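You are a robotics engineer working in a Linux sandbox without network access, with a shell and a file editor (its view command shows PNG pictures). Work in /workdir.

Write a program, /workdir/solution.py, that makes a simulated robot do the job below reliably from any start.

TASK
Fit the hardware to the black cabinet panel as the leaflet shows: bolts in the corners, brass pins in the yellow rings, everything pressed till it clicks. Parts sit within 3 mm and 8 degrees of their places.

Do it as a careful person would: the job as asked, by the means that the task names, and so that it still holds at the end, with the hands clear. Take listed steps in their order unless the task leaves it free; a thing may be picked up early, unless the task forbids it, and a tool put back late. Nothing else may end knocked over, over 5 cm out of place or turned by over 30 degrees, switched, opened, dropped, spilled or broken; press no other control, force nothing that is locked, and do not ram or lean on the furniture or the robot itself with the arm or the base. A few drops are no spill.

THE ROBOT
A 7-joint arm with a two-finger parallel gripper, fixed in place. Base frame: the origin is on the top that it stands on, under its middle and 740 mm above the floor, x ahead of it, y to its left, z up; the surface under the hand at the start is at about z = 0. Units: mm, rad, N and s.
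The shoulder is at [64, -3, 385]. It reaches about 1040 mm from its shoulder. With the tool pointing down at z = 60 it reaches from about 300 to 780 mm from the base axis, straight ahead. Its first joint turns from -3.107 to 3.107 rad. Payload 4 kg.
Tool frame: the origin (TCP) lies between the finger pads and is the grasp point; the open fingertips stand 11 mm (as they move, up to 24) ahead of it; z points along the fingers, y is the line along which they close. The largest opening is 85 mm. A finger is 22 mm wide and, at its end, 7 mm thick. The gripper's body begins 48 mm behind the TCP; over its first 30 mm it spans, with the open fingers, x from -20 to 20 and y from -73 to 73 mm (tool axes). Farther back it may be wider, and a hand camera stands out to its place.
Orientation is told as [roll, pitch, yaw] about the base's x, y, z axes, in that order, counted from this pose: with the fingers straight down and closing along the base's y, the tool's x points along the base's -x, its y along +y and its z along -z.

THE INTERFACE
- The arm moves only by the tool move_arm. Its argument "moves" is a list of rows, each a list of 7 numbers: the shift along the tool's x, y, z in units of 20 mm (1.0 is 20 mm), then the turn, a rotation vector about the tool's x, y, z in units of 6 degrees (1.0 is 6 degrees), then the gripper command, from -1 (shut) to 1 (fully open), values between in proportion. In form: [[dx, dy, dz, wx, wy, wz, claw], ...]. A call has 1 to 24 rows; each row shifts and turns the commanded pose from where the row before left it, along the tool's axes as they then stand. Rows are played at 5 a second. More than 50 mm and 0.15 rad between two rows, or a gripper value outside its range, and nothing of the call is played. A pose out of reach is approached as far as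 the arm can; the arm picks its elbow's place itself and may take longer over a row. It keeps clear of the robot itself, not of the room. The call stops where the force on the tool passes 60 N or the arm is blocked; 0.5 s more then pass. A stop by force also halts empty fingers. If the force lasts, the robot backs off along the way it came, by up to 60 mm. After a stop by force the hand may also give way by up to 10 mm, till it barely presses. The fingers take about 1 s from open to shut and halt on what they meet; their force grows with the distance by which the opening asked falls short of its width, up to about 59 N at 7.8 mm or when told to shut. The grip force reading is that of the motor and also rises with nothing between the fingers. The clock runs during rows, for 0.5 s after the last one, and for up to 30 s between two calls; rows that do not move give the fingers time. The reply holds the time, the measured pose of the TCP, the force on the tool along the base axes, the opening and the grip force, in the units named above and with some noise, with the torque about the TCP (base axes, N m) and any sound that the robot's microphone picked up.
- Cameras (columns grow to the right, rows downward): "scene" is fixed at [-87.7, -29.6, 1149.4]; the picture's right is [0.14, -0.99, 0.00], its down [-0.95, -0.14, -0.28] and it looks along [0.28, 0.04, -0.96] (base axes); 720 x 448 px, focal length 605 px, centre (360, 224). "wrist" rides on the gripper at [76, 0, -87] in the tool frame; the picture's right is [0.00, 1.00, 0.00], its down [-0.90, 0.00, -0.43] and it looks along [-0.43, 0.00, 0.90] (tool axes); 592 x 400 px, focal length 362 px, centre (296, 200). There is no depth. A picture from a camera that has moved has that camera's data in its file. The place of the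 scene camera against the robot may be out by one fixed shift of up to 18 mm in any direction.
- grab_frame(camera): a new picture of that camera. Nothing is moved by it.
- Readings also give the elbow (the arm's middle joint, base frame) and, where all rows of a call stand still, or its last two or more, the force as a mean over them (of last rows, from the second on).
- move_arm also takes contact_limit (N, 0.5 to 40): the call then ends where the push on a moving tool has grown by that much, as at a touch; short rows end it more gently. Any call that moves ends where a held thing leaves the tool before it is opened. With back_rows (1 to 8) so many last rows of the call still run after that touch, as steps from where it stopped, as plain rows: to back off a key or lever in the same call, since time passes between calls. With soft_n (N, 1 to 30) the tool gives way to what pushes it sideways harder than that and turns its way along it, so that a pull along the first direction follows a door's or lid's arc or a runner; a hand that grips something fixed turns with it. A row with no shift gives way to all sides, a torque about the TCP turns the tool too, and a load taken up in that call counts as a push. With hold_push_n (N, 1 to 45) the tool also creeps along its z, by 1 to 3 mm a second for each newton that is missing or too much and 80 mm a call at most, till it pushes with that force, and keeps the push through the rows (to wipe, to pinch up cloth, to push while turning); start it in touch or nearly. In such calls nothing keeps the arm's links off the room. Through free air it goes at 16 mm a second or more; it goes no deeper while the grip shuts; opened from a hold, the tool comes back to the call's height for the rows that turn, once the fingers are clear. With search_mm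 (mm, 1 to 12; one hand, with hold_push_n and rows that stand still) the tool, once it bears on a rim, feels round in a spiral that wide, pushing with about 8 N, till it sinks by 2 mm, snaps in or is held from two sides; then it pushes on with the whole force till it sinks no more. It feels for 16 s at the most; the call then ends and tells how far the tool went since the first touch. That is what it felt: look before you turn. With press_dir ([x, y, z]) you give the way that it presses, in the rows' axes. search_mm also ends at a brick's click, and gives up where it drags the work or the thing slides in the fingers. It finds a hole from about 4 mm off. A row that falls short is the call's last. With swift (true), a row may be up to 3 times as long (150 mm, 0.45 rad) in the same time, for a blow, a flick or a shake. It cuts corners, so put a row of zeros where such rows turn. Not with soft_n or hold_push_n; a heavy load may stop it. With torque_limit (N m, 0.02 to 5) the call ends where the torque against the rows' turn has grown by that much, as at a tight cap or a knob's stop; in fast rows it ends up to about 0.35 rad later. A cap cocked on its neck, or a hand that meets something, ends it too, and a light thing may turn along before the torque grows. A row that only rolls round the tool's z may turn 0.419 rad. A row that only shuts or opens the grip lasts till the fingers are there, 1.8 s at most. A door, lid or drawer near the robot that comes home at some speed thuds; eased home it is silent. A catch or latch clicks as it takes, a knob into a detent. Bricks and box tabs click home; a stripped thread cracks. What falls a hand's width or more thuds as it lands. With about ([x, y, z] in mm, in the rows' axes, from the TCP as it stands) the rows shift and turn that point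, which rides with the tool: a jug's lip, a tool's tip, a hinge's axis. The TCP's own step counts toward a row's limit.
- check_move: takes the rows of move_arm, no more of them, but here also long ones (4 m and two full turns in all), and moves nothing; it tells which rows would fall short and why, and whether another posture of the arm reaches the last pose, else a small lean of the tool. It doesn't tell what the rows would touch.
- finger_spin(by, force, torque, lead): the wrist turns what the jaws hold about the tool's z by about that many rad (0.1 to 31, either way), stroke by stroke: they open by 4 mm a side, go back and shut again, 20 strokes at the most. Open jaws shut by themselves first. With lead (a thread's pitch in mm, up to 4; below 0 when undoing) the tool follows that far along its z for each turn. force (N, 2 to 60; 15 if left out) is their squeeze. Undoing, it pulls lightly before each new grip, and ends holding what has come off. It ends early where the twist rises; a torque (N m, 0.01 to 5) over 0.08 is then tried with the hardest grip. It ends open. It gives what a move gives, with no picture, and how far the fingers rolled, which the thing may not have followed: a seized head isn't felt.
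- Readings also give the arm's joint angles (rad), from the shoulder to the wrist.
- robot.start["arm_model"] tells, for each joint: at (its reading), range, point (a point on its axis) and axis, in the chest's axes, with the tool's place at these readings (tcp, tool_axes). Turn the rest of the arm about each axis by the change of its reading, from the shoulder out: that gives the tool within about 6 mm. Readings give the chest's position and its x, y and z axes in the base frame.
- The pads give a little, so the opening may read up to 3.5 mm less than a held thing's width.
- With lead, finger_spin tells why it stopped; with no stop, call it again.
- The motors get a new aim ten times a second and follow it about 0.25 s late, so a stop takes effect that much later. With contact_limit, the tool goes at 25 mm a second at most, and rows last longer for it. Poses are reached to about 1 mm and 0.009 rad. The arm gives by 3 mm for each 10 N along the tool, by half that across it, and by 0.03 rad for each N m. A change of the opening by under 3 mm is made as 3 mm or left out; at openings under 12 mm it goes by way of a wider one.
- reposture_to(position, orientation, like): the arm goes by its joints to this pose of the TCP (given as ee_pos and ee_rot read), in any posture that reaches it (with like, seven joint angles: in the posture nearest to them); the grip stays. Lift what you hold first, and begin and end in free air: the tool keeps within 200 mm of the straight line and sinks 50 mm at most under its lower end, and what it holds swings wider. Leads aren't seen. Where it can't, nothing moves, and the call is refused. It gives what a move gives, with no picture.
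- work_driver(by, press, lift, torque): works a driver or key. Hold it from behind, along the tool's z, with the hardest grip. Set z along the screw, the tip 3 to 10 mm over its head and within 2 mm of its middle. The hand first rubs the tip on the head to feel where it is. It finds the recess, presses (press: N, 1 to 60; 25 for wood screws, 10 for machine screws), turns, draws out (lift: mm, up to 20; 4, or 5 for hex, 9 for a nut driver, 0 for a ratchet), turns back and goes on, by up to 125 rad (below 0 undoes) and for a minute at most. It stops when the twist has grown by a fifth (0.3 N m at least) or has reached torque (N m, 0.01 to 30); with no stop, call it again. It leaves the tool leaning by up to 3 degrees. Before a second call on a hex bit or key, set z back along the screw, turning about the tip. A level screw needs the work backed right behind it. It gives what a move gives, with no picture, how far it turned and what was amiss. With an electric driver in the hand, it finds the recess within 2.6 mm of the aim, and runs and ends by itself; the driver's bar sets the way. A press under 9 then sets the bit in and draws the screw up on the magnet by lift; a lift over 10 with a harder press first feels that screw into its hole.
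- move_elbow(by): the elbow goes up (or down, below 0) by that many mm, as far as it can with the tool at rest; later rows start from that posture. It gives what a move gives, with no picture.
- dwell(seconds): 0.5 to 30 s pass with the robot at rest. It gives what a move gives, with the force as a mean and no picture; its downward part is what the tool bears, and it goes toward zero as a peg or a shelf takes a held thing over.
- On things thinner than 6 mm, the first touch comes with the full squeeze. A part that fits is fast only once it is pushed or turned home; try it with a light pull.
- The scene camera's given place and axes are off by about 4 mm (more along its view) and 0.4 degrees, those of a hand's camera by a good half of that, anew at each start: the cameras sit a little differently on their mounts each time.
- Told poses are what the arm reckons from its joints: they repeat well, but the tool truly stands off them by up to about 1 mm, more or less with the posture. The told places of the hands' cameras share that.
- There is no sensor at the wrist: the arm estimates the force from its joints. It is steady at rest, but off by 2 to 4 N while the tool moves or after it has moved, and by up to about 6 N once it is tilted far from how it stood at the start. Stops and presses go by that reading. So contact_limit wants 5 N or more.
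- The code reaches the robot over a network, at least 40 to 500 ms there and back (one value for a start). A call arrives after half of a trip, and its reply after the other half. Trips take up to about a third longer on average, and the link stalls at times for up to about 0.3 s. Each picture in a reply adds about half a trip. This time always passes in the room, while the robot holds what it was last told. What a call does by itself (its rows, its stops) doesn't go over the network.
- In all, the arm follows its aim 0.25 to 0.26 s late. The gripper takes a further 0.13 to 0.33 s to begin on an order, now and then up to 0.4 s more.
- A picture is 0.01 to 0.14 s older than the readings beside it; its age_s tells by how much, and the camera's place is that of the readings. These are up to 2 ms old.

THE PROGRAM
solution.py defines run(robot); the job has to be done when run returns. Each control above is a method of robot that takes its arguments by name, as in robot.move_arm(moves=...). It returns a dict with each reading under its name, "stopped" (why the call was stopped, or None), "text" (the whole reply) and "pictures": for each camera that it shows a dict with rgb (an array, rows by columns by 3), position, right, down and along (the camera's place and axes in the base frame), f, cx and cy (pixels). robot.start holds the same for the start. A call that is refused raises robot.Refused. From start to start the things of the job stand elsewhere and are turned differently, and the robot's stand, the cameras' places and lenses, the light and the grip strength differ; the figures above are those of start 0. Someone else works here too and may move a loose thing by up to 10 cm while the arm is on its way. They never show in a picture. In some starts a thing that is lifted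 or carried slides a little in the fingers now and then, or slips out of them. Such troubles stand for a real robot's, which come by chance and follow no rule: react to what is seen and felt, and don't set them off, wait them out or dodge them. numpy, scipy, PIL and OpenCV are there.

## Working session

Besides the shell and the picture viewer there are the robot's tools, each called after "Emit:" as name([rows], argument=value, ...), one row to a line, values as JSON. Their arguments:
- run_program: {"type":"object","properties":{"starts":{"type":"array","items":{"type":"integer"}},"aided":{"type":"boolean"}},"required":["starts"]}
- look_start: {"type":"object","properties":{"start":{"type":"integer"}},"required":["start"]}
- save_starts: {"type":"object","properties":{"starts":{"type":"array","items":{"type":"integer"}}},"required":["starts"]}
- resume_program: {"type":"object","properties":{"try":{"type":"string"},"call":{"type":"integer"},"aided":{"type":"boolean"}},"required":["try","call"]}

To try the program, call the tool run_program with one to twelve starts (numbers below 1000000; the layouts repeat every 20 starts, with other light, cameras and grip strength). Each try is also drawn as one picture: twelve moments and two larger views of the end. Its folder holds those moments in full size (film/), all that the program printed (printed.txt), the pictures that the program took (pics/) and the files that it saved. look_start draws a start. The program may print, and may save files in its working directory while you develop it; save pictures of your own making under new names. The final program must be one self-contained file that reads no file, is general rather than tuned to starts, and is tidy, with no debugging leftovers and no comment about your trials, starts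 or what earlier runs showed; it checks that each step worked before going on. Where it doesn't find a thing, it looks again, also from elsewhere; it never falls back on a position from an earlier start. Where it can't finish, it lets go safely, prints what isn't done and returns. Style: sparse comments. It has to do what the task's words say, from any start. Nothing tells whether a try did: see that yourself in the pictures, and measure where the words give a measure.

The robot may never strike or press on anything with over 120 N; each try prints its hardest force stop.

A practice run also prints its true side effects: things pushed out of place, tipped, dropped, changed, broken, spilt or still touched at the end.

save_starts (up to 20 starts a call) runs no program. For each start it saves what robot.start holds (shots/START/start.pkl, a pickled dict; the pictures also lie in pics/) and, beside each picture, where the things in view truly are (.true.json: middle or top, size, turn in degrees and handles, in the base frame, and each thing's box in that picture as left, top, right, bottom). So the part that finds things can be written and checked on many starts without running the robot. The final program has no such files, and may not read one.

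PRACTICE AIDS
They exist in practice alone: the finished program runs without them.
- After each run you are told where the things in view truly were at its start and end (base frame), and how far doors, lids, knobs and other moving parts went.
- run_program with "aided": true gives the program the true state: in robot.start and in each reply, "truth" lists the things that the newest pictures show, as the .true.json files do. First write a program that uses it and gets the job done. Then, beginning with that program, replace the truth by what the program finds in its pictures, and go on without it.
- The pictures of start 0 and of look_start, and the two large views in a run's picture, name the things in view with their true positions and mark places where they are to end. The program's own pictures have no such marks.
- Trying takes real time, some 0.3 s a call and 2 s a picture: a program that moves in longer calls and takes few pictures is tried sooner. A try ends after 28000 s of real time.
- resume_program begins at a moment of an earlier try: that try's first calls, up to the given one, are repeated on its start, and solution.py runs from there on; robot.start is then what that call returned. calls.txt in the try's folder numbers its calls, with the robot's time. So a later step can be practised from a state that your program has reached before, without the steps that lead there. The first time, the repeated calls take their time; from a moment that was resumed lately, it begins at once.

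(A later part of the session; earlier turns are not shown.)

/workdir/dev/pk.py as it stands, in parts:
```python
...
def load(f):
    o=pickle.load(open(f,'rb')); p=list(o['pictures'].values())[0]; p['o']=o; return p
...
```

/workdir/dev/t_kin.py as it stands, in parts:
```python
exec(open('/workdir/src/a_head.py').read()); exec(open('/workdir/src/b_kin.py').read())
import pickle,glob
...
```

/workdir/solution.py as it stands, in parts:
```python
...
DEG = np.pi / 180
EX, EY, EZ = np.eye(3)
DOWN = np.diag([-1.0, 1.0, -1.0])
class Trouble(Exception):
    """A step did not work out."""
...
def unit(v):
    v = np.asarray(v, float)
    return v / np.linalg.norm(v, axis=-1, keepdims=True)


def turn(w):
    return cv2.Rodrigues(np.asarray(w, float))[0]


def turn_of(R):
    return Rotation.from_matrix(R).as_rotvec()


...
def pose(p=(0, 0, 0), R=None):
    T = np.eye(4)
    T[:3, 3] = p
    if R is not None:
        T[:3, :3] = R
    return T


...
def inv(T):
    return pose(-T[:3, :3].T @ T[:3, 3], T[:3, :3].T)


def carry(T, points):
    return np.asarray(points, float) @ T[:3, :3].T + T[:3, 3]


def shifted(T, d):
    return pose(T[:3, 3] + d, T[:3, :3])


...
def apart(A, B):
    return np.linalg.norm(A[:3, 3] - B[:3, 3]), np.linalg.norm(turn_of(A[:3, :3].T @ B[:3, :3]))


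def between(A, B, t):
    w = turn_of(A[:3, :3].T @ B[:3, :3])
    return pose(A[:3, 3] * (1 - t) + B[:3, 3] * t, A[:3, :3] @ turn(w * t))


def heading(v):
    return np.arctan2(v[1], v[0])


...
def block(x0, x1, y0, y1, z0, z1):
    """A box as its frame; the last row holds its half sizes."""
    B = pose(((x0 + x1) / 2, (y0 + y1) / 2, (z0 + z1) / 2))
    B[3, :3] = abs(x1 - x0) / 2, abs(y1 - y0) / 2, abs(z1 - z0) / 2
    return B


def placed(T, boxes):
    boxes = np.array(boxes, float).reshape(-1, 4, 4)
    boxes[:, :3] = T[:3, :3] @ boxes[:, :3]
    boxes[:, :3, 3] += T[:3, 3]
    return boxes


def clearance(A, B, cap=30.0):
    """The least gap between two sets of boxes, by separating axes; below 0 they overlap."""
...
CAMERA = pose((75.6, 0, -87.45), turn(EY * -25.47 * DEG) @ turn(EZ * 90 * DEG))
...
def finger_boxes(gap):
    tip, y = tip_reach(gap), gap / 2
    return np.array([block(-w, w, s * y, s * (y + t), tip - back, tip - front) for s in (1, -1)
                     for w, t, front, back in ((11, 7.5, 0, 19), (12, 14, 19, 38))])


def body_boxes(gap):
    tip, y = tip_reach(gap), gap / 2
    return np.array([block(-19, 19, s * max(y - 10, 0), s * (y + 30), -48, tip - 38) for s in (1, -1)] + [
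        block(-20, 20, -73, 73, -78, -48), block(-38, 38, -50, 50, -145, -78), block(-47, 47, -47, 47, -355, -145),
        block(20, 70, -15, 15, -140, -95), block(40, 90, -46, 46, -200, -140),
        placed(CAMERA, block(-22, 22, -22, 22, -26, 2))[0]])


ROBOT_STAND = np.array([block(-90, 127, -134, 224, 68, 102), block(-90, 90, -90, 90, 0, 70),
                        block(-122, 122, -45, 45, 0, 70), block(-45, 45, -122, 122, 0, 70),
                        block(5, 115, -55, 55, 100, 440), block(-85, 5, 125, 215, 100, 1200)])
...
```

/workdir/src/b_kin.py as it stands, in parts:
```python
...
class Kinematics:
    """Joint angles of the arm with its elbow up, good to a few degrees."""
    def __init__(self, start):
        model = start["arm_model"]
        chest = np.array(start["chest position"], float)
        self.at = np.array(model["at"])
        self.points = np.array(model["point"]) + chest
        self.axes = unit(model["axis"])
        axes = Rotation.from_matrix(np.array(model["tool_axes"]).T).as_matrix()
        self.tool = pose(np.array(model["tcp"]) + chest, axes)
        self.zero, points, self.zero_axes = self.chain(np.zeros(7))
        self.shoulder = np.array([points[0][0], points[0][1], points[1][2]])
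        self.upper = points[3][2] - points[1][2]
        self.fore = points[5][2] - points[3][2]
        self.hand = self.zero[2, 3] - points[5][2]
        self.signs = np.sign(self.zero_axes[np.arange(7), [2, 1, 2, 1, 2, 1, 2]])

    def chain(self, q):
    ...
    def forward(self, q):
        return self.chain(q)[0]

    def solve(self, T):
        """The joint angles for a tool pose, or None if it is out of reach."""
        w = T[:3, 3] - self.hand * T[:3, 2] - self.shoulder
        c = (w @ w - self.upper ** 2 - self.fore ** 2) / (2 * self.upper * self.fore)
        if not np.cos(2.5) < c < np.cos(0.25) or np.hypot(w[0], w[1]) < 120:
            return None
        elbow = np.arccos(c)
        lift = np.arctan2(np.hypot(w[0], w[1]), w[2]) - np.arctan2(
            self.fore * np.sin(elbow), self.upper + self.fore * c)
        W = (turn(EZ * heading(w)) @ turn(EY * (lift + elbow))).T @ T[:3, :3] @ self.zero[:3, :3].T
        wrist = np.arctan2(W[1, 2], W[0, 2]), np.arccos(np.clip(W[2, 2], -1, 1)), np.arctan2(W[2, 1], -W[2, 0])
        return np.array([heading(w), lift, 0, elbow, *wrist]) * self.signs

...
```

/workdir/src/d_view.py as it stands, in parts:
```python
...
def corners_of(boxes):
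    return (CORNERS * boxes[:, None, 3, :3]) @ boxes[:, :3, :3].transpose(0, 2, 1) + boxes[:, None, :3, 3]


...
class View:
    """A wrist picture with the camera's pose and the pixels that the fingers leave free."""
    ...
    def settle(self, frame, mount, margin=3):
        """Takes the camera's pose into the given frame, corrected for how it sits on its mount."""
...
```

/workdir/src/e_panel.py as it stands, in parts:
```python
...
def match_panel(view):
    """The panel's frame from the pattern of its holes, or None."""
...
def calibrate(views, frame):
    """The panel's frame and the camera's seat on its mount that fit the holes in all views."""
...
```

View /tmp/a.png

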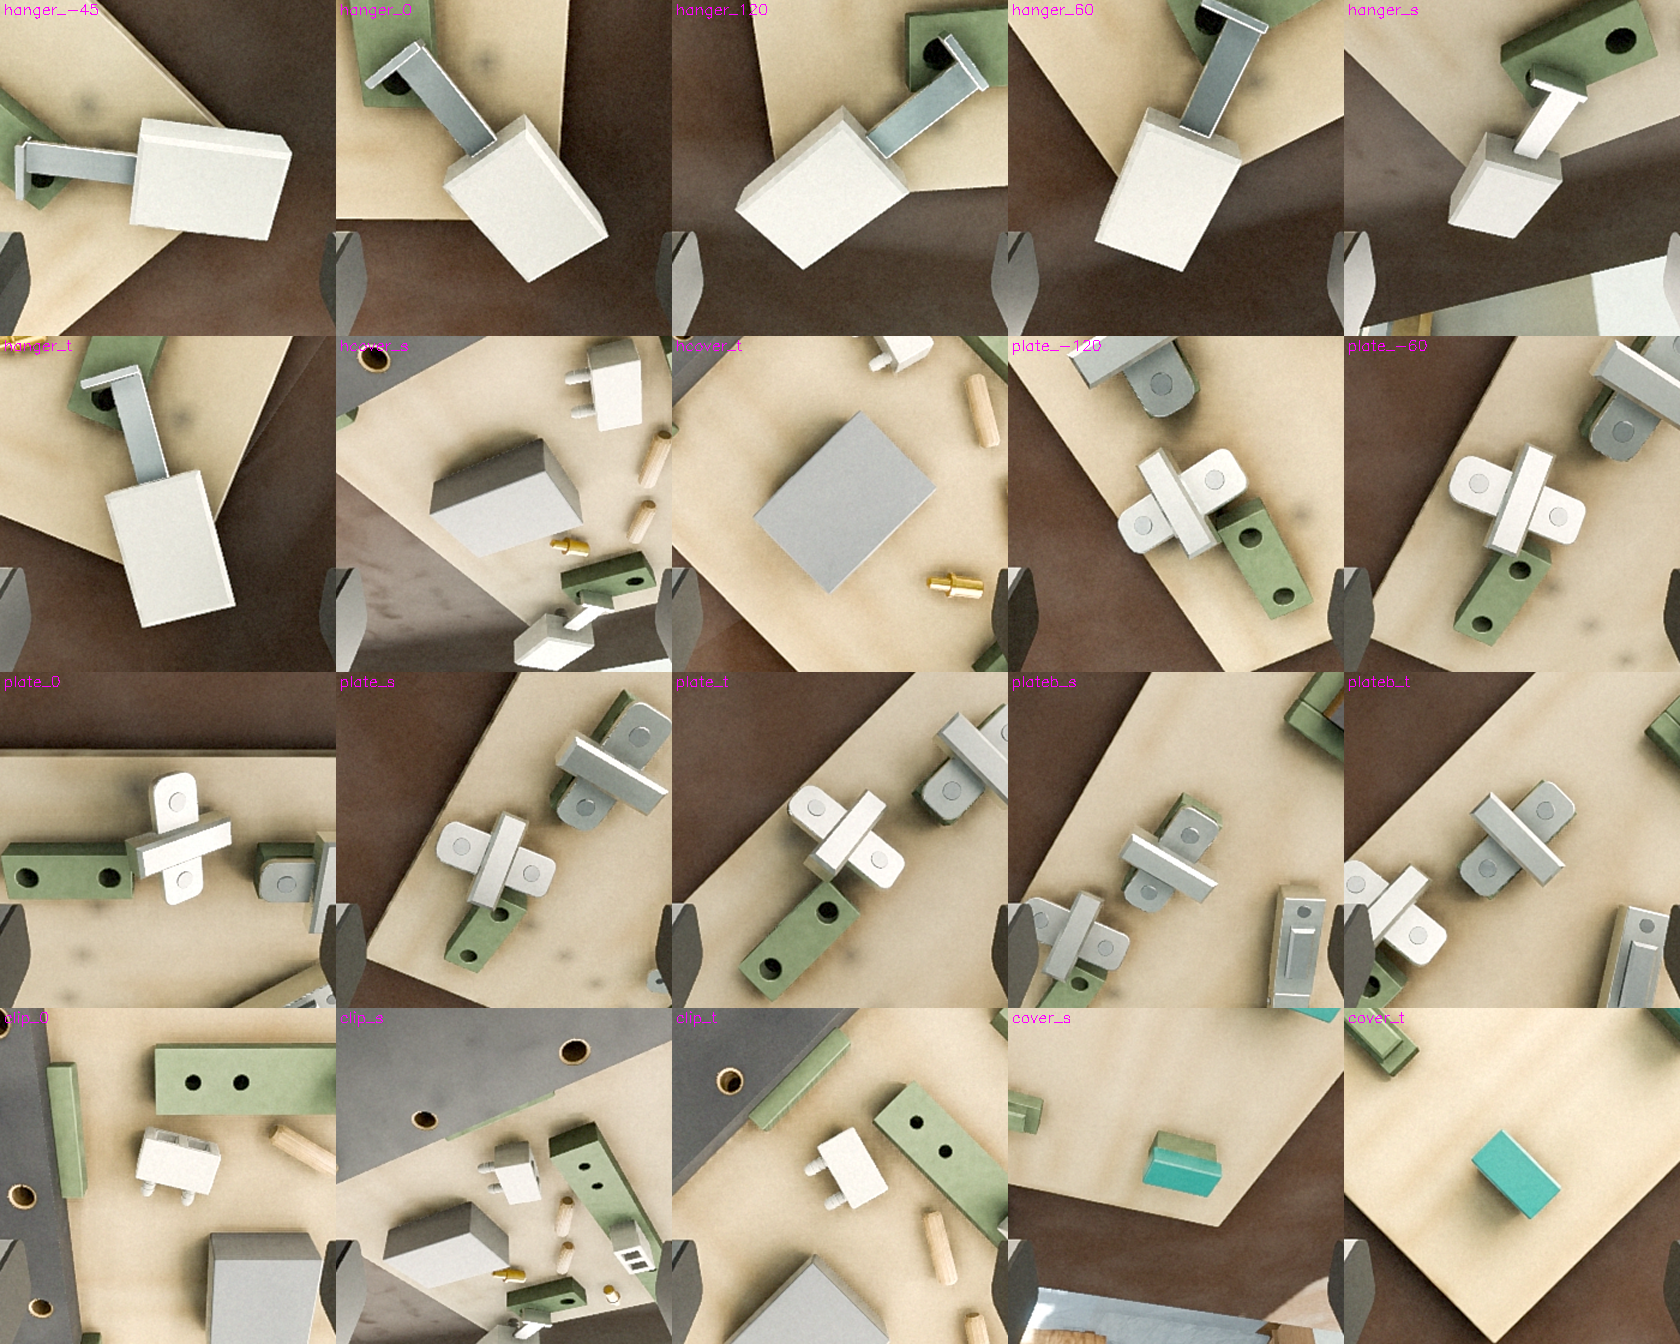

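```bash
cd /workdir && python3 - <<'E'
s=open('src/b_kin.py').read()
s=s.replace('''        self.at = np.array(model["at"])
''','''        self.frame = np.eye(4)
        self.at = np.array(model["at"])
''')
s=s.replace("        return self.chain(q)[0]\n","        return inv(self.frame) @ self.chain(q)[0]\n")
s=s.replace('''        w = T[:3, 3] - self.hand''','''        T = self.frame @ T
        w = T[:3, 3] - self.hand''')
open('src/b_kin.py','w').write(s)
E
cat > src/h_arm.py <<'E'


# ---------------------------------------------------------------- moving

def steps(A, B, step=45.0):
    d, a = apart(A, B)
    n = int(max(1, np.ceil(d / step), np.ceil(a / 0.14)))
    return [between(A, B, (i + 1) / n) for i in range(n)]


def hand_boxes(gap):
    return np.concatenate([finger_boxes(gap), body_boxes(gap)])


class Arm:
    """The robot's controls, with poses in the working frame."""

    def __init__(self, robot):
        self.robot = robot
        self.kin = Kinematics(robot.start)
        self.frame, self.mount = np.eye(4), np.eye(4)
        self.opening = 85.0
        self.clicks = self.thuds = 0
        self.read(robot.start)
        self.aim, self.unsure = self.T, False

    def adopt(self, frame, mount):
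        change = inv(frame) @ self.frame
        self.T, self.aim = change @ self.T, change @ self.aim
        self.frame = self.kin.frame = frame
        self.mount = mount

    def read(self, reply):
        self.reply = reply
        R = Rotation.from_euler("xyz", reply["ee_rot"]).as_matrix() @ DOWN
        self.T = inv(self.frame) @ pose(reply["ee_pos"], R)
        self.q = np.array(reply["joint angles"])
        self.gap = reply["finger_gap"]
        self.force = np.array(reply.get("mean force", reply["force"])) @ self.frame[:3, :3]
        heard = " ".join(line for line in reply.get("text", "").split("\n") if line.startswith("heard"))
        self.clicks += "snap" in heard or "click" in heard
        self.thuds += "thud" in heard
        return reply

    def play(self, poses, **options):
        """Runs through the poses; false if the arm stopped short."""
        rows, at = [], self.aim
        for T in poses:
            D = inv(at) @ T
            rows.append([float(v) for v in (*D[:3, 3] / 20, *turn_of(D[:3, :3]) / (6 * DEG), self.opening / 42.5 - 1)])
            at = T
        for i in range(0, len(rows), 24):
            reply = self.read(self.robot.move_arm(moves=rows[i:i + 24], **options))
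            if reply["stopped"] or "out of reach" in reply["text"]:
                self.aim, self.unsure = self.T, True
                return False
        self.aim = at
        return True

    def line(self, T, step=45.0, **options):
        return self.play(steps(self.aim, T, step), **options)

    def grip(self, opening):
        self.opening = float(opening)
        self.play([self.aim])

    def reset(self, T):
        """Goes to a pose close by with the elbow up, which also makes the aim known again."""
        B, q = self.frame @ T, self.kin.solve(T)
        angles = Rotation.from_matrix(B[:3, :3] @ DOWN).as_euler("xyz")
        try:
            reply = self.read(self.robot.reposture_to(position=B[:3, 3].tolist(), orientation=angles.tolist(),
                                                      like=(self.q if q is None else q).tolist()))
        except self.robot.Refused:
            return
        self.unsure = bool(reply["stopped"])
        self.aim = self.T if self.unsure else T

    def swing(self, A, B):
        """Poses from A to B on a straight line in joint space."""
        qa, qb = self.kin.solve(A), self.kin.solve(B)
        Da, Db = inv(self.kin.forward(qa)) @ A, inv(self.kin.forward(qb)) @ B
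        n = int(np.abs(qb - qa).sum() / 0.05) + 2
        fine = [self.kin.forward(qa + (qb - qa) * t) @ between(Da, Db, t) for t in np.linspace(0, 1, n)]
        path = [A]
        for T, after in zip(fine[1:-1], fine[2:]):
            d, a = apart(path[-1], after)
            if d > 45 or a > 0.14:
                path += steps(path[-1], T)
        return path[1:] + steps(path[-1], B)

    def route(self, goal, obstacles, load=()):
        boxes = np.concatenate([hand_boxes(max(self.gap, self.opening)), np.reshape(load, (-1, 4, 4))])
        base = inv(self.frame)[:3, 3]

        def room(T):
            return clearance(placed(T, boxes), obstacles)

        def raised(T, height):
            lift = EZ * max(0.0, height - corners_of(placed(T, boxes))[..., 2].min())
            options = [shifted(T, lift + unit((T[:3, 3] - base) * (1, 1, 0)) * out) for out in (0, 40, -40, 80, 120)]
            return min(options, key=lambda V: self.kin.strain(V) + np.linalg.norm(V[:2, 3] - T[:2, 3]) / 60)

        best, widest = None, -np.inf
        ends = min(room(self.aim), room(goal), 12.0)
        for height in (0, 90, 140, 200, 290, 380):
            A, B = raised(self.aim, height), raised(goal, height)
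            if height == 0:
                A, B = self.aim, goal
            if self.kin.solve(A) is None or self.kin.solve(B) is None:
                continue
            up, across, down = steps(self.aim, A), self.swing(A, B), steps(B, goal)
            spare = min([room(T) - 20 for T in across] + [room(T) - ends + 1 for T in up + down])
            if spare > widest:
                best, widest = (up if height else []) + across + (down if height else []), spare
            if spare >= 0:
                break
        if widest < -14:
            raise Trouble("there is no free way")
        return best

    def travel(self, goal, obstacles, load=()):
        for _ in range(2):
            arrived = self.play(self.route(goal, obstacles, load))
            d, a = apart(self.T, goal)
            if arrived and (self.unsure or abs(self.q[2]) > 0.35 or d > 2.5 or a > 0.02) and d < 40:
                self.reset(goal)
            if apart(self.T, goal)[0] < 4:
                return
            self.reset(shifted(self.T, EZ * 20))
        raise Trouble("the arm did not arrive")

    def look(self):
        picture = self.robot.grab_frame(camera="wrist")["pictures"]["wrist"]
        return View(picture, self.gap).settle(self.frame, self.mount)

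    def viewpoint(self, target, distance, toward, obstacles, spread=(0, 12, 24), yaws=24):
        """An easy tool pose whose camera faces the target from about the direction toward, or None."""
        options = []
        across = unit(np.cross(toward, (0.6, 0.8, 0.01)))
        for off in spread:
            for around in np.arange(8 if off else 1) * np.pi / 4:
                z = -turn(turn(toward * around) @ across * off * DEG) @ toward
                for yaw in (np.arange(yaws) * 2 * np.pi / yaws if np.isscalar(yaws) else yaws):
                    y = np.array([np.cos(yaw), np.sin(yaw), 0])
                    x = unit(np.cross(y, z))
                    T = pose(target - z * distance, np.column_stack([x, np.cross(z, x), z])) @ inv(CAMERA)
                    strain = self.kin.strain(T)
                    if np.isfinite(strain) and T[2, 2] < -0.2:
                        options.append((off / 10 + 2 * strain + 0.3 * np.abs(self.kin.solve(T) - self.q).max(), T))
        for _, T in sorted(options, key=lambda option: option[0]):
            if clearance(placed(T, hand_boxes(self.opening)), obstacles) > 20:
                return T
        return None
E
cat > dev/common.py <<'E'


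import pickle
def extra(o):
    return [l for l in o['text'].split('\n') if l.split(':')[0] not in ('mean force','time','ee_pos','ee_rot','force','ft_torque','finger_gap','grip_force','joint angles','elbow','chest position','chest axes',"joints allow a turn about the tool's z of",'stops so far')]
def sh(a,tag):
    o=a.reply
    print(tag,o['time'],np.round(a.T[:3,3],1),'err',np.round(a.T[:3,3]-a.aim[:3,3],1),round(apart(a.T,a.aim)[1],3),'F',np.round(a.force,1),'gap',o['finger_gap'],o['grip_force'],o['stopped'] or '',extra(o) or '')
def snap(a,name):
    o=a.robot.grab_frame(camera='wrist'); o.update(T=a.T,gap=a.gap,q=a.q,frame=a.frame,mount=a.mount)
    pickle.dump(o,open(f'{name}.pkl','wb'))
    return View(o['pictures']['wrist'],a.gap).settle(a.frame,a.mount)
def begin(robot):
    np.set_printoptions(suppress=True,precision=2,linewidth=160)
    a=Arm(robot)
    obst=np.concatenate([ROBOT_STAND,[block(-2000,2000,-2000,2000,-50,270)]])
    a.line(shifted(a.aim,EZ*(380-a.aim[2,3])))
    a.travel(a.viewpoint(np.array([330,0,33.]),520,EZ,obst),obst)
    P=match_panel(snap(a,'over')); a.adopt(P,np.eye(4))
    def obstacles():
        return np.concatenate([placed(inv(a.frame),ROBOT_STAND),placed(pose((0,160,0),turn(EX*-27*DEG)),block(-320,320,0,100,0,300)),[block(-2000,2000,-2000,2000,-50,45),block(-900,-625,-2000,2000,0,2000)]])
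    V=[]
    for k,(X,yaw) in enumerate([(-70,90),(-60,0),(0,270),(60,180),(70,90)]):
        T=a.viewpoint(np.array([X,0,33.]),280,EZ,obstacles(),yaws=(yaw+np.array([0,-15,15,-30,30]))*DEG)
        if T is None: print('none',k); continue
        a.travel(T,obstacles()); V.append(snap(a,f'c{k}'))
    a.adopt(*calibrate(V,P))
    print('frame',a.frame[:3,3],heading(a.frame[:,0])/DEG,'mount',a.mount[:3,3],turn_of(a.mount[:3,:3])/DEG)
    return a,obstacles()
E
cat > dev/model1.py <<'E'
def run(robot):
    a,obst=begin(robot)
    r0=a.reset
    def reset(T):
        q=a.q.copy(); t=a.reply['time']; r0(T); print('reset',np.round(q,1),np.round(a.q,1),round(a.reply['time']-t,1),np.round(apart(a.T,T),3),extra(a.reply))
    a.reset=reset
    truth=[]
    for k,X in enumerate((-340,340)):
        a.travel(a.viewpoint(np.array([X,-30,15.]),400,EZ,obst),obst); snap(a,f'w{k}')
        truth+=pickle.load(open(f'w{k}.pkl','rb'))['truth']
    done={}
    a.grip(85)
    for o in truth:
        n=o['name'].split()[-1] if o['name']!='hanger cover' else 'hcover'
        if n in('panel','board','leaflet') or 'centre' not in o: continue
        key=(n,o['tilt']>45,o['centre'][2]>26.5)
        if key in done: continue
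        done[key]=1; p=carry(inv(a.frame),o['centre']); name=f'{n}{int(key[1])}{int(key[2])}'
        print(name,p,o['yaw']-heading(a.frame[:,0])/DEG,o['tilt'])
        yaw=o['yaw']*DEG-heading(a.frame[:,0])
        for k,(az,el) in enumerate([(0,90),(0,40),(90,40),(180,40),(270,40)]):
            d=turn(EZ*(yaw+az*DEG))@np.array([np.cos(el*DEG),0,np.sin(el*DEG)])
            T=a.viewpoint(p,200 if el<90 else 175,d,obst)
            if T is None: print('none',name,k); continue
            try: a.travel(T,obst)
            except Trouble as e: print(name,k,e,extra(a.reply)); continue
            snap(a,f'{name}_{k}')
E
cat > mk.sh <<'E'
#!/bin/sh
cd /workdir && cat src/[a-z]_*.py "$@" > solution.py
E
chmod +x mk.sh; ./mk.sh dev/common.py dev/model1.py; sed -i 's/v=View(p,p\[.o.\].get(.gap.,85));/&\n    if "frame" in p["o"]: v.settle(p["o"]["frame"],p["o"]["mount"])\n   /' dev/lib.py; cat dev/lib.py | head -12
```

```text
import glob,sys,os,pickle,time
sys.path.insert(0,'/workdir/dev')
from pk import *
for _f in sorted(glob.glob('/workdir/src/[a-z]_*.py')): exec(compile(open(_f).read(),_f,'exec'))
np.set_printoptions(suppress=True,precision=2,linewidth=160)
def view_of(f):
    p=load(f); v=View(p,p['o'].get('gap',85));
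    if "frame" in p["o"]: v.settle(p["o"]["frame"],p["o"]["mount"])
    v.o=p['o']; v.name=os.path.basename(f)[:-4]; return v
def show(img,out='/tmp/a.png',sc=1):
    img=np.clip(img,0,255).astype(np.uint8)
    if sc!=1: img=cv2.resize(img,None,fx=sc,fy=sc,interpolation=cv2.INTER_CUBIC)
```

Emit:
run_program(starts=[123,135], aided=true)

```text
start 123: the program ran to its end; ended at 455 s after 200 calls; force stops 0; side effects: none; picture: runs/017_start123/film.png
truly, at the start (base frame, mm): wooden dowel middle [383.0, 100.0, 19.0], turned 44.0 degrees; connecting bolt middle [245.0, 220.0, 39.0], turned -90.0 degrees; connecting bolt middle [245.0, 175.0, 39.0], turned -90.0 degrees; connecting bolt middle [245.0, 130.0, 39.0], turned -90.0 degrees; brass shelf pin middle [463.0, 120.0, 20.0], turned -72.0 degrees; back panel clip middle [310.0, 185.0, 31.0], turned -90.0 degrees; back panel clip middle [339.0, 101.0, 22.0], turned 28.0 degrees; cross plate middle [185.0, -410.0, 27.0], turned -90.0 degrees; cross plate middle [93.0, -541.0, 10.0], turned 52.0 degrees; door hinge middle [301.0, -410.0, 28.0], turned -90.0 degrees; door hinge middle [271.0, -546.0, 26.0], turned 47.0 degrees; hinge cover middle [423.0, -410.0, 32.0], turned -90.0 degrees; hinge cover middle [423.0, -510.0, 32.0], turned -90.0 degrees; wall hanger middle [448.0, 264.0, 29.0], turned 141.0 degrees; hanger cover middle [405.0, 150.0, 25.0], turned -90.0 degrees; hardware leaflet middle [590.0, -183.0, 133.0], turned -90.0 degrees
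truly, at the end (base frame, mm): wooden dowel middle [334.0, 137.0, 19.0], turned -142.0 degrees; connecting bolt middle [245.0, 220.0, 39.0], turned -90.0 degrees; connecting bolt middle [245.0, 175.0, 39.0], turned -90.0 degrees; connecting bolt middle [245.0, 130.0, 39.0], turned -90.0 degrees; brass shelf pin middle [463.0, 120.0, 20.0], turned -72.0 degrees; back panel clip middle [310.0, 185.0, 31.0], turned -90.0 degrees; back panel clip middle [339.0, 101.0, 22.0], turned 28.0 degrees; cross plate middle [185.0, -410.0, 27.0], turned -90.0 degrees; cross plate middle [93.0, -541.0, 10.0], turned 52.0 degrees; door hinge middle [301.0, -410.0, 28.0], turned -90.0 degrees; door hinge middle [271.0, -546.0, 26.0], turned 47.0 degrees; hinge cover middle [423.0, -410.0, 32.0], turned -90.0 degrees; hinge cover middle [423.0, -510.0, 32.0], turned -90.0 degrees; wall hanger middle [448.0, 264.0, 29.0], turned 141.0 degrees; hanger cover middle [405.0, 150.0, 25.0], turned -90.0 degrees; cabinet panel middle [330.0, -130.0, 24.0], turned -90.0 degrees
  1.2  0.8  0.8] [ 1.5  0.7 -0.   2.3  1.   0.6  1. ] 1.7 [0.59 0.  ] []
pin10 [-250.09  133.03   20.  ] 17.972813845488588 94
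reset [ 1.2  1.1  0.9  1.9 -0.6  0.7 -1.4] [ 0.7  0.9  0.   1.8  0.6  0.7 -2.5] 4.2 [0.27 0.  ] []
reset [-0.7  0.9 -0.7  2.1  0.1  0.2 -1.1] [-0.2  0.8  0.   2.1 -1.3  0.5  0.2] 4.8 [0.71 0.01] []
clip01 [-315.17  -19.94   31.  ] -0.027186154511412042 0
reset [-0.1  0.9 -0.5  2.   0.1  0.6  2.2] [ 0.2  0.8 -0.   2.  -0.4  0.7  2.8] 2.4 [0.08 0.  ] []
reset [ 0.5  0.9  0.7  2.3 -1.3  1.  -0.6] [ 0.   0.7  0.   2.3 -1.   0.5 -0.9] 2.6 [0.65 0.01] []
reset [ 1.1  0.9 -0.4  2.3  1.3  0.9  1. ] [ 1.4  0.8 -0.   2.3  1.2  0.6  1.1] 1.7 [0.17 0.  ] []
clip10 [-231.15    9.02   22.  ] 117.97281384548859 90
reset [-0.   0.9 -0.4  1.9  0.2  0.7  2.1] [ 0.2  0.8 -0.   1.9 -0.1  0.7  2.5] 1.8 [0.59 0.  ] []
reset [ 0.6  1.   0.5  1.7 -0.5  1.1  1. ] [ 0.2  0.9 -0.   1.7 -0.1  1.   0.6] 2.1 [0.57 0.  ] []
reset [ 0.2  0.9  0.7  2.3 -1.2  1.  -1.8] [-0.3  0.8  0.   2.3 -1.   0.6 -2.1] 2.4 [0.33 0.  ] []
plate01 [ 279.77 -145.22   27.  ] -0.027186154511412042 0
reset [-0.5  1.   0.6  1.8 -0.2  0.6 -1.8] [-0.9  0.9  0.1  1.8  0.6  0.7 -2.4] 2.9 [0.2 0. ] []
reset [-1.5  1.2 -0.5  1.1  0.4  1.4 -0.9] [-1.3  1.1  0.   1.1  0.   1.4 -0.6] 2.0 [0.48 0.  ] []
plate00 [ 410.73 -237.28   10.  ] 141.9728138454886 0
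hinge01 [279.83 -29.22  28.  ] -0.027186154511412042 0
reset [-1.8  1.  -0.6  1.8  0.2  0.5  1.5] [-1.4  0.9 -0.   1.8 -0.8  0.6  2.3] 3.7 [0.51 0.01] []
reset [-1.2  1.2  0.4  1.1 -0.7  1.5  0.8] [-1.4  1.2  0.   1.1 -0.4  1.4  0.6] 1.9 [0.38 0.  ] []
hinge00 [415.82 -59.28  26.  ] 136.9728138454886 5
reset [-0.6  1.2  0.8  1.1 -0.3  1.1 -1.7] [-0.9  1.1  0.1  1.1  0.4  1.1 -2.2] 2.9 [0.4 0. ] []
reset [-1.6  1.3 -0.4  0.7  0.1  1.4 -1. ] [-1.4  1.3  0.   0.7 -0.3  1.5 -0.9] 2.0 [0.61 0.01] []
cover01 [279.89  92.78  32.  ] -0.027186154511412042 0
reset [-0.3  0.9  0.5  1.8  0.1  0.4 -1.4] [-0.5  0.9  0.1  1.8  0.8  0.5 -2. ] 2.7 [0.67 0.01] []
reset [-1.2  1.3 -0.5  0.7  0.2  1.5 -0.7] [-1.   1.3  0.   0.7 -0.2  1.5 -0.5] 2.2 [0.42 0.01] []
hanger01 [-394.1  118.1   29. ] 230.9728138454886 0
reset [-0.3  0.9 -0.7  2.2 -0.9 -0.1 -1.9] [ 0.2  0.8  0.   2.2 -1.7  0.5 -1.2] 3.5 [0.38 0.01] []
hcover00 [-280.12   75.05   25.  ] -0.027186154511412042 0
reset [-0.4  1.  -0.7  1.9  0.3  0.6  1.8] [ 0.   0.9 -0.   1.9 -0.6  0.7  2.6] 3.4 [0.19 0.01] []
reset [ 0.6  0.8  0.4  1.8 -0.4  0.9  0. ] [ 0.3  0.8  0.   1.8 -0.1  0.8 -0.3] 1.8 [0.53 0.01] []

start 135: the program ran to its end; ended at 355 s after 143 calls; force stops 0; side effects: none; picture: runs/017_start135/film.png
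truly, at the start (base frame, mm): wooden dowel middle [449.0, 501.0, 19.0], turned 59.0 degrees; wooden dowel middle [428.0, 407.0, 19.0], turned -11.0 degrees; connecting bolt middle [245.0, 565.0, 39.0], turned -90.0 degrees; connecting bolt middle [245.0, 520.0, 39.0], turned -90.0 degrees; connecting bolt middle [245.0, 475.0, 39.0], turned -90.0 degrees; connecting bolt middle [245.0, 430.0, 39.0], turned -90.0 degrees; brass shelf pin middle [411.0, 519.0, 20.0], turned -21.0 degrees; back panel clip middle [310.0, 485.0, 31.0], turned -90.0 degrees; back panel clip middle [353.0, 434.0, 22.0], turned -69.0 degrees; cross plate middle [135.0, -240.0, 17.0], turned 108.0 degrees; cross plate middle [193.0, -275.0, 17.0], turned 114.0 degrees; door hinge middle [301.0, -110.0, 28.0], turned -90.0 degrees; door hinge middle [301.0, -210.0, 28.0], turned -90.0 degrees; hinge cover middle [423.0, -110.0, 32.0], turned -90.0 degrees; hinge cover middle [423.0, -210.0, 32.0], turned -90.0 degrees; wall hanger middle [519.0, 576.0, 18.0], turned -134.0 degrees
truly, at the end (base frame, mm): wooden dowel middle [449.0, 501.0, 19.0], turned 59.0 degrees; wooden dowel middle [314.0, 395.0, 19.0], turned 56.0 degrees; wooden dowel middle [428.0, 407.0, 19.0], turned -11.0 degrees; connecting bolt middle [245.0, 565.0, 39.0], turned -90.0 degrees; connecting bolt middle [245.0, 520.0, 39.0], turned -90.0 degrees; connecting bolt middle [245.0, 475.0, 39.0], turned -90.0 degrees; connecting bolt middle [245.0, 430.0, 39.0], turned -90.0 degrees; brass shelf pin middle [411.0, 519.0, 20.0], turned -21.0 degrees; back panel clip middle [310.0, 485.0, 31.0], turned -90.0 degrees; back panel clip middle [353.0, 434.0, 22.0], turned -69.0 degrees; cross plate middle [135.0,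 -240.0, 17.0], turned 108.0 degrees; cross plate middle [193.0, -275.0, 17.0], turned 114.0 degrees; door hinge middle [301.0, -110.0, 28.0], turned -90.0 degrees; door hinge middle [301.0, -210.0, 28.0], turned -90.0 degrees; hinge cover middle [423.0, -110.0, 32.0], turned -90.0 degrees; hinge cover middle [423.0, -210.0, 32.0], turned -90.0 degrees
frame [329.96 169.61   0.17] -89.92141252300713 mount [-0.66  2.03  0.64] [-0.18 -0.11 -0.35]
reset [ 0.3  0.1  0.4  2.2  0.5  0.9 -2.1] [-0.   0.1  0.   2.2  0.5  1.  -2.1] 2.0 [1. 0.] []
dowel10 [-403.47  -56.4    18.83] 42.921412523007135 90
reset [ 0.6  1.2 -0.7  1.2  0.2  0.9 -2.1] [ 0.9  1.1  0.   1.2 -0.6  1.  -1.7] 3.4 [0.92 0.  ] []
bolt01 [-395.51  -84.41   38.83] -0.07858747699286539 0
reset [ 0.9  1.4 -0.6  0.6  0.3  1.5  2.2] [ 1.   1.3 -0.1  0.6 -0.3  1.5  2.4] 2.5 [0.42 0.01] []
reset [ 1.2  0.9  0.5  1.8 -1.5  0.9 -1.9] [ 0.9  0.9 -0.   1.8 -1.2  0.6 -2. ] 2.2 [0.41 0.  ] []
pin10 [-459.55 -113.32    4.83] 120.92141252300713 94
none pin10 0
clip01 [-315.42  -19.52   30.83] -0.07858747699286539 0
reset [ 1.6  1.2  0.6  1.  -0.3  1.3 -2.2] [ 1.3  1.2  0.   1.   0.3  1.3 -2.5] 2.6 [0.81 0.  ] []
reset [ 0.4  1.  -0.4  1.8 -0.6  0.4 -2.2] [ 0.7  0.9 -0.   1.8 -1.1  0.7 -1.8] 2.4 [0.26 0.  ] []
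clip10 [-264.36   23.41   21.83] 20.921412523007135 90
reset [ 0.4  1.2 -0.7  1.2  0.3  1.1  1.9] [ 0.7  1.1 -0.   1.2 -0.4  1.1  2.4] 3.1 [0.43 0.  ] []
reset [ 1.   1.   0.6  1.8 -1.3  1.  -1. ] [ 0.6  0.9 -0.   1.8 -0.8  0.6 -1.3] 2.9 [1.08 0.  ] []
plate10 [ 409.34 -195.52   16.83] 197.92141252300712 48
reset [-1.4  0.9  0.7  2.3 -1.1  0.9  0.1] [-1.8  0.8  0.   2.3 -0.8  0.5 -0.3] 2.7 [0.35 0.  ] []
hinge01 [279.57 -29.34  27.83] -0.07858747699286539 0
reset [-1.3  1.  -0.8  2.1  0.6  0.7  1.4] [-0.8  0.8 -0.   2.1 -0.4  0.6  2.4] 3.8 [0.3 0. ] []
reset [-0.7  0.8  0.5  2.2 -1.   0.9  0.8] [-1.   0.8 -0.   2.2 -0.7  0.6  0.4] 2.3 [0.21 0.  ] []
reset [-0.9  0.8  0.5  2.4 -1.2  0.9 -1.2] [-1.2  0.8  0.   2.4 -1.   0.6 -1.4] 2.3 [0.18 0.01] []
cover01 [279.73  92.66  31.83] -0.07858747699286539 0
reset [ 0.4  0.9  0.4  1.9  0.1  0.7 -2.2] [ 0.1  0.9  0.   1.9  0.5  0.8 -2.6] 2.4 [0.48 0.01] []
reset [-0.8  1.1 -0.4  1.4  0.   1.2 -1.7] [-0.6  1.   0.   1.4 -0.3  1.3 -1.4] 2.0 [0.29 0.  ] []
reset [-0.1  0.8 -0.4  2.1  1.2  0.8  0.3] [0.2 0.7 0.  2.1 0.9 0.5 0.5] 2.2 [0.56 0.  ] []
hanger10 [-406.13  189.6    17.83] -44.078587476992865 90
reset [ 0.7  1.1 -0.5  1.4  1.3  0.7  2.2] [ 1.   1.  -0.   1.4  0.7  0.4  2.6] 2.9 [0.56 0.  ] []
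none hanger10 2
none hanger10 3
hcover00 [-280.29   75.43   24.83] -0.07858747699286539 0
reset [ 0.9  0.9  0.4  1.7 -1.2  0.9 -1.5] [ 0.6  0.9  0.   1.7 -0.9  0.6 -1.7] 2.1 [0.56 0.  ] []
```

```bash
cd /workdir; python3 dev/pk.py runs/017_start123 5 2.2 78 'hanger01*' 'plate00*' 'plate01*' 'clip01*'; cp /tmp/a.png /tmp/b.png;  python3 dev/pk.py runs/017_start135 5 2.2 78 'hanger10*' 'plate10_[134]*' 'clip10*'
```

```text
(no output)
```

View /tmp/b.png

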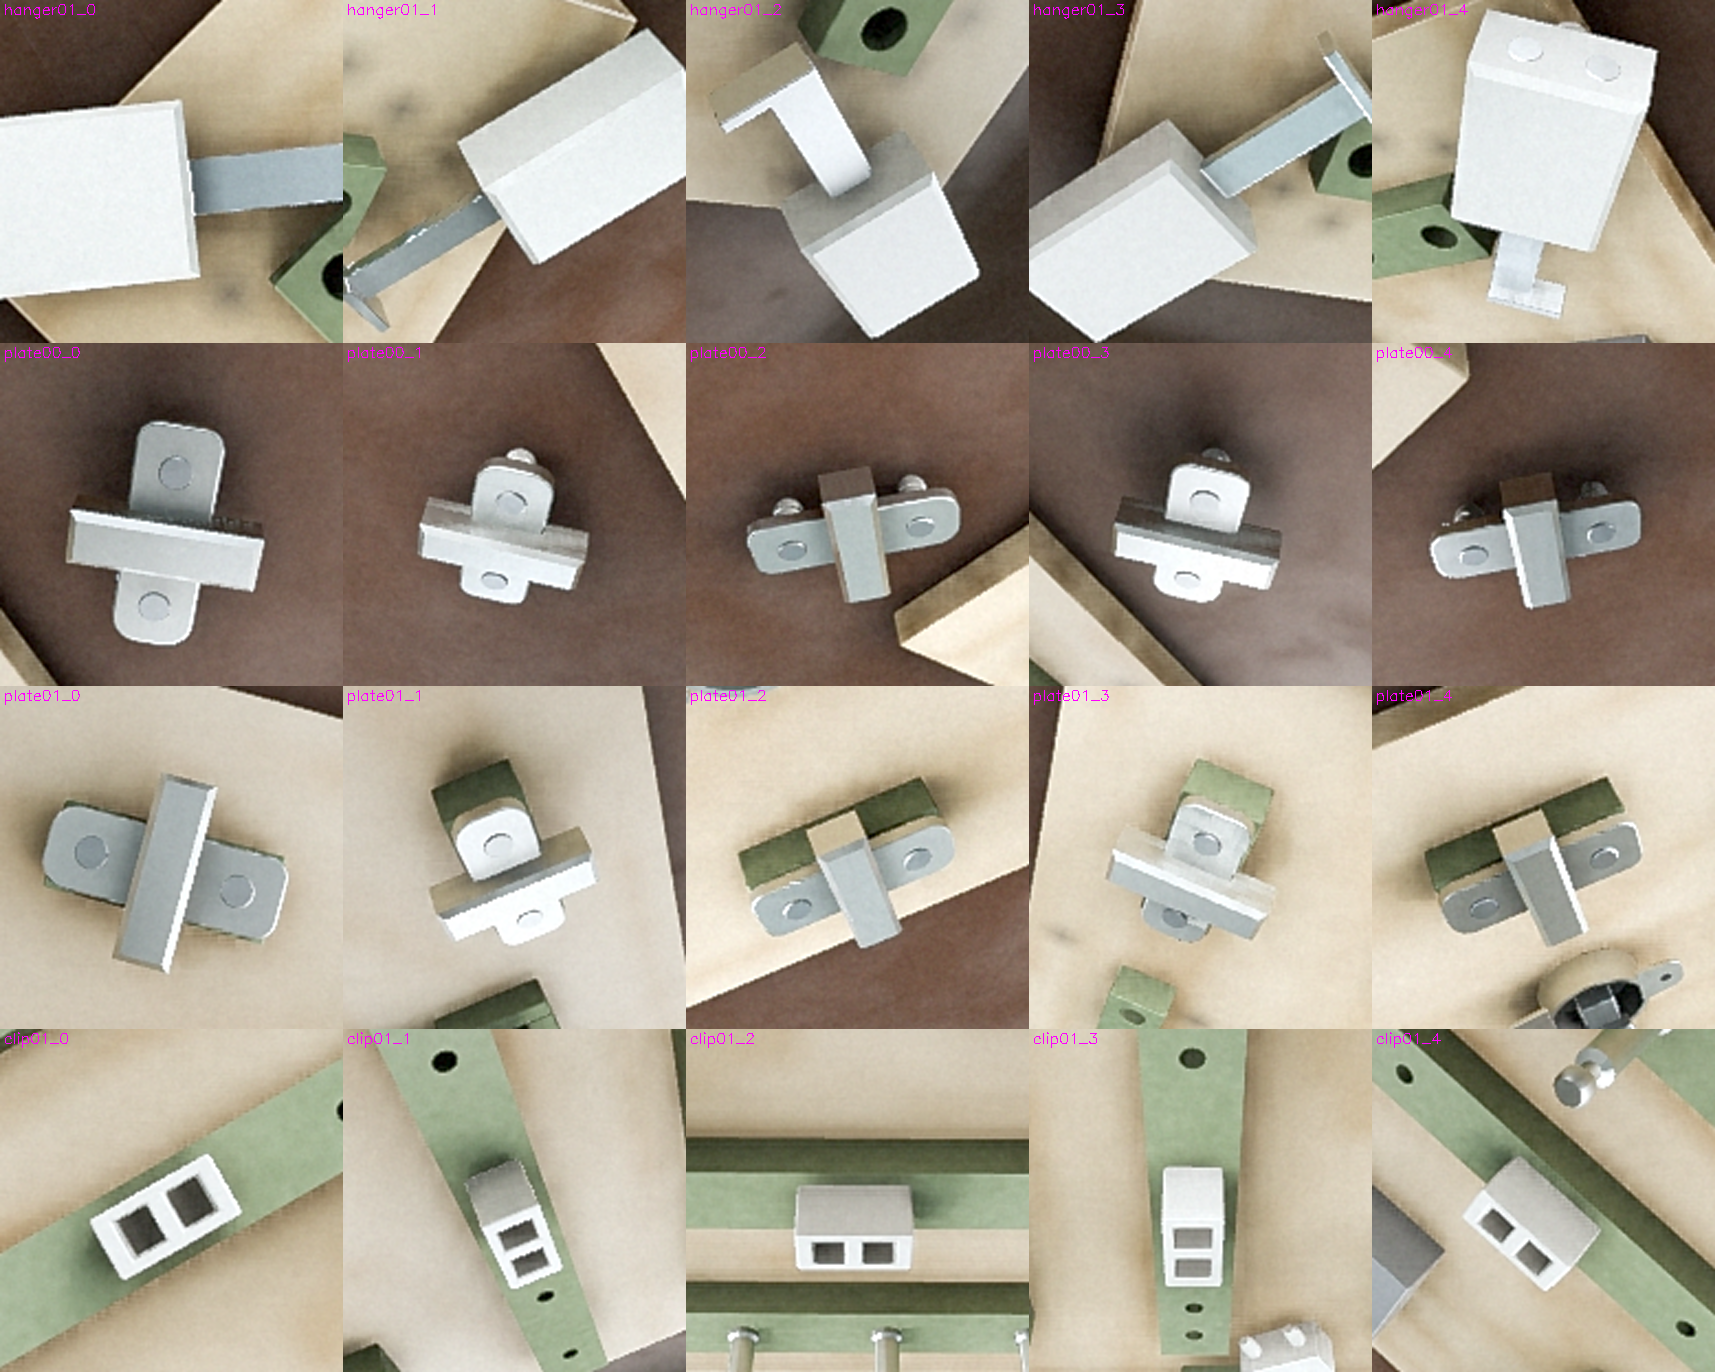

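View /tmp/a.png

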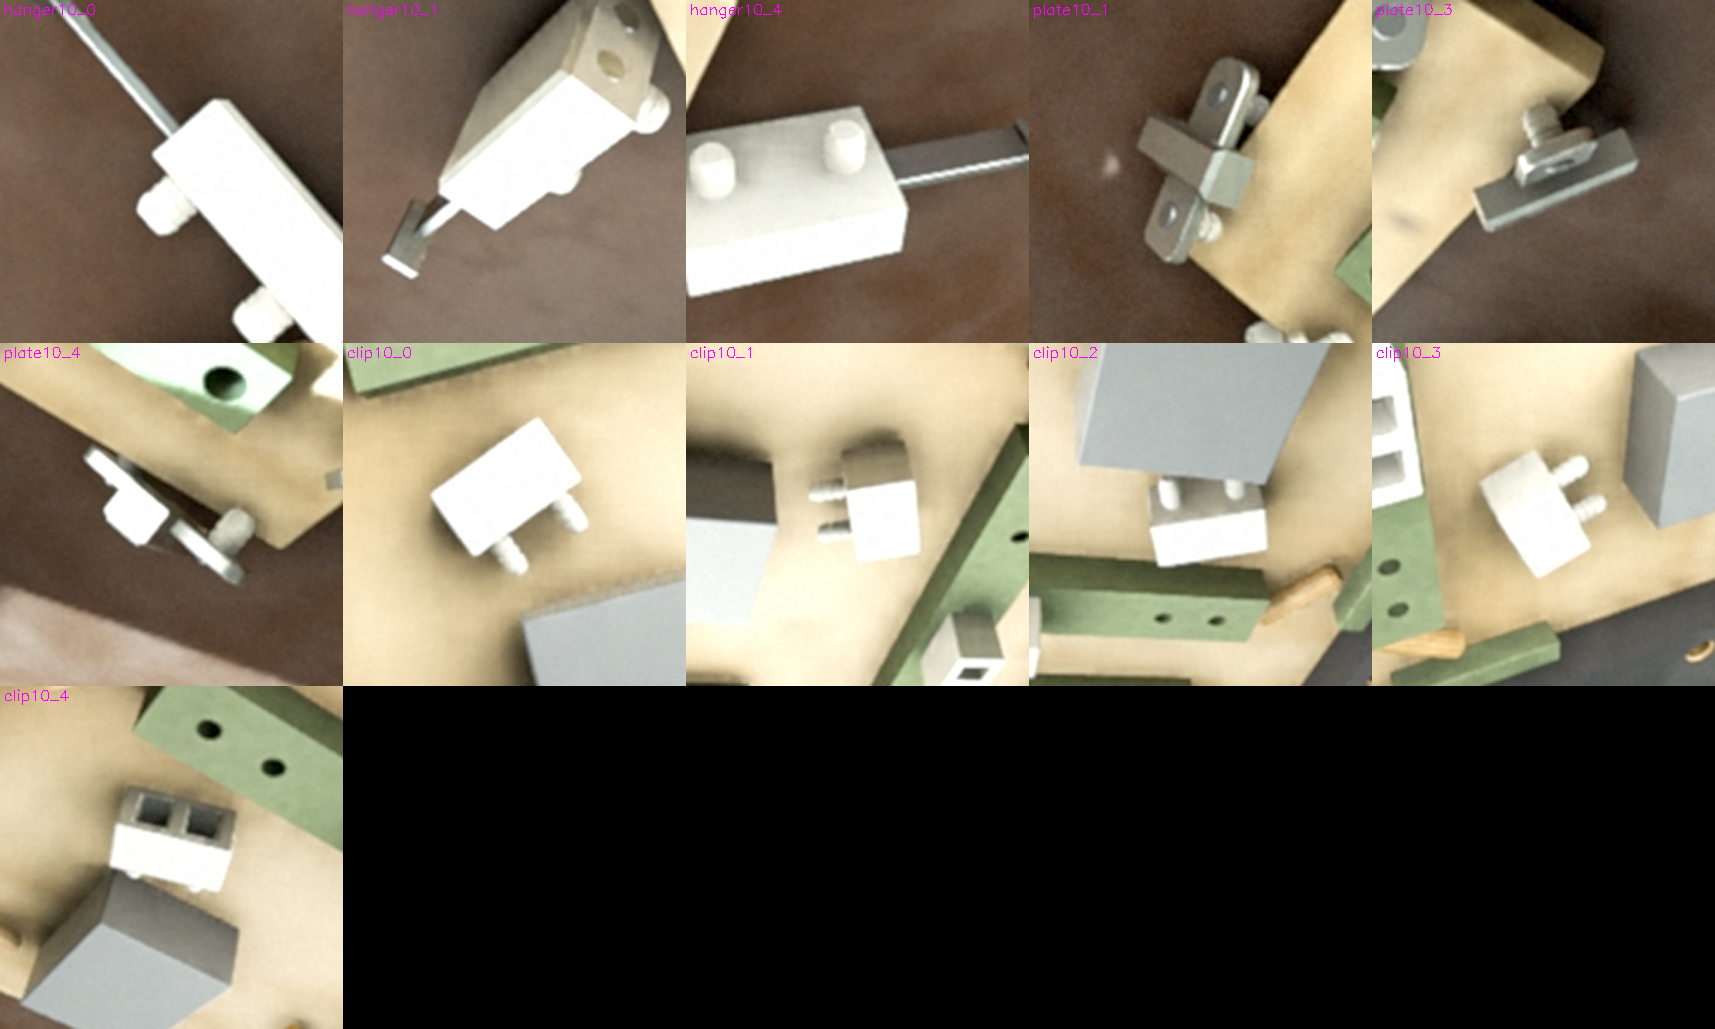

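```bash
cd /workdir && python3 dev/pk.py runs/017_start123 4 1.8 120 'hinge01*' 'hinge00_[134]*'; cp /tmp/a.png /tmp/b.png;  python3 dev/pk.py runs/017_start123 6 2.8 52 'bolt01_[0123]*' 'pin10_[0124]*' 'cover01_[012]*' 'dowel10_0*'
```

```text
(no output)
```

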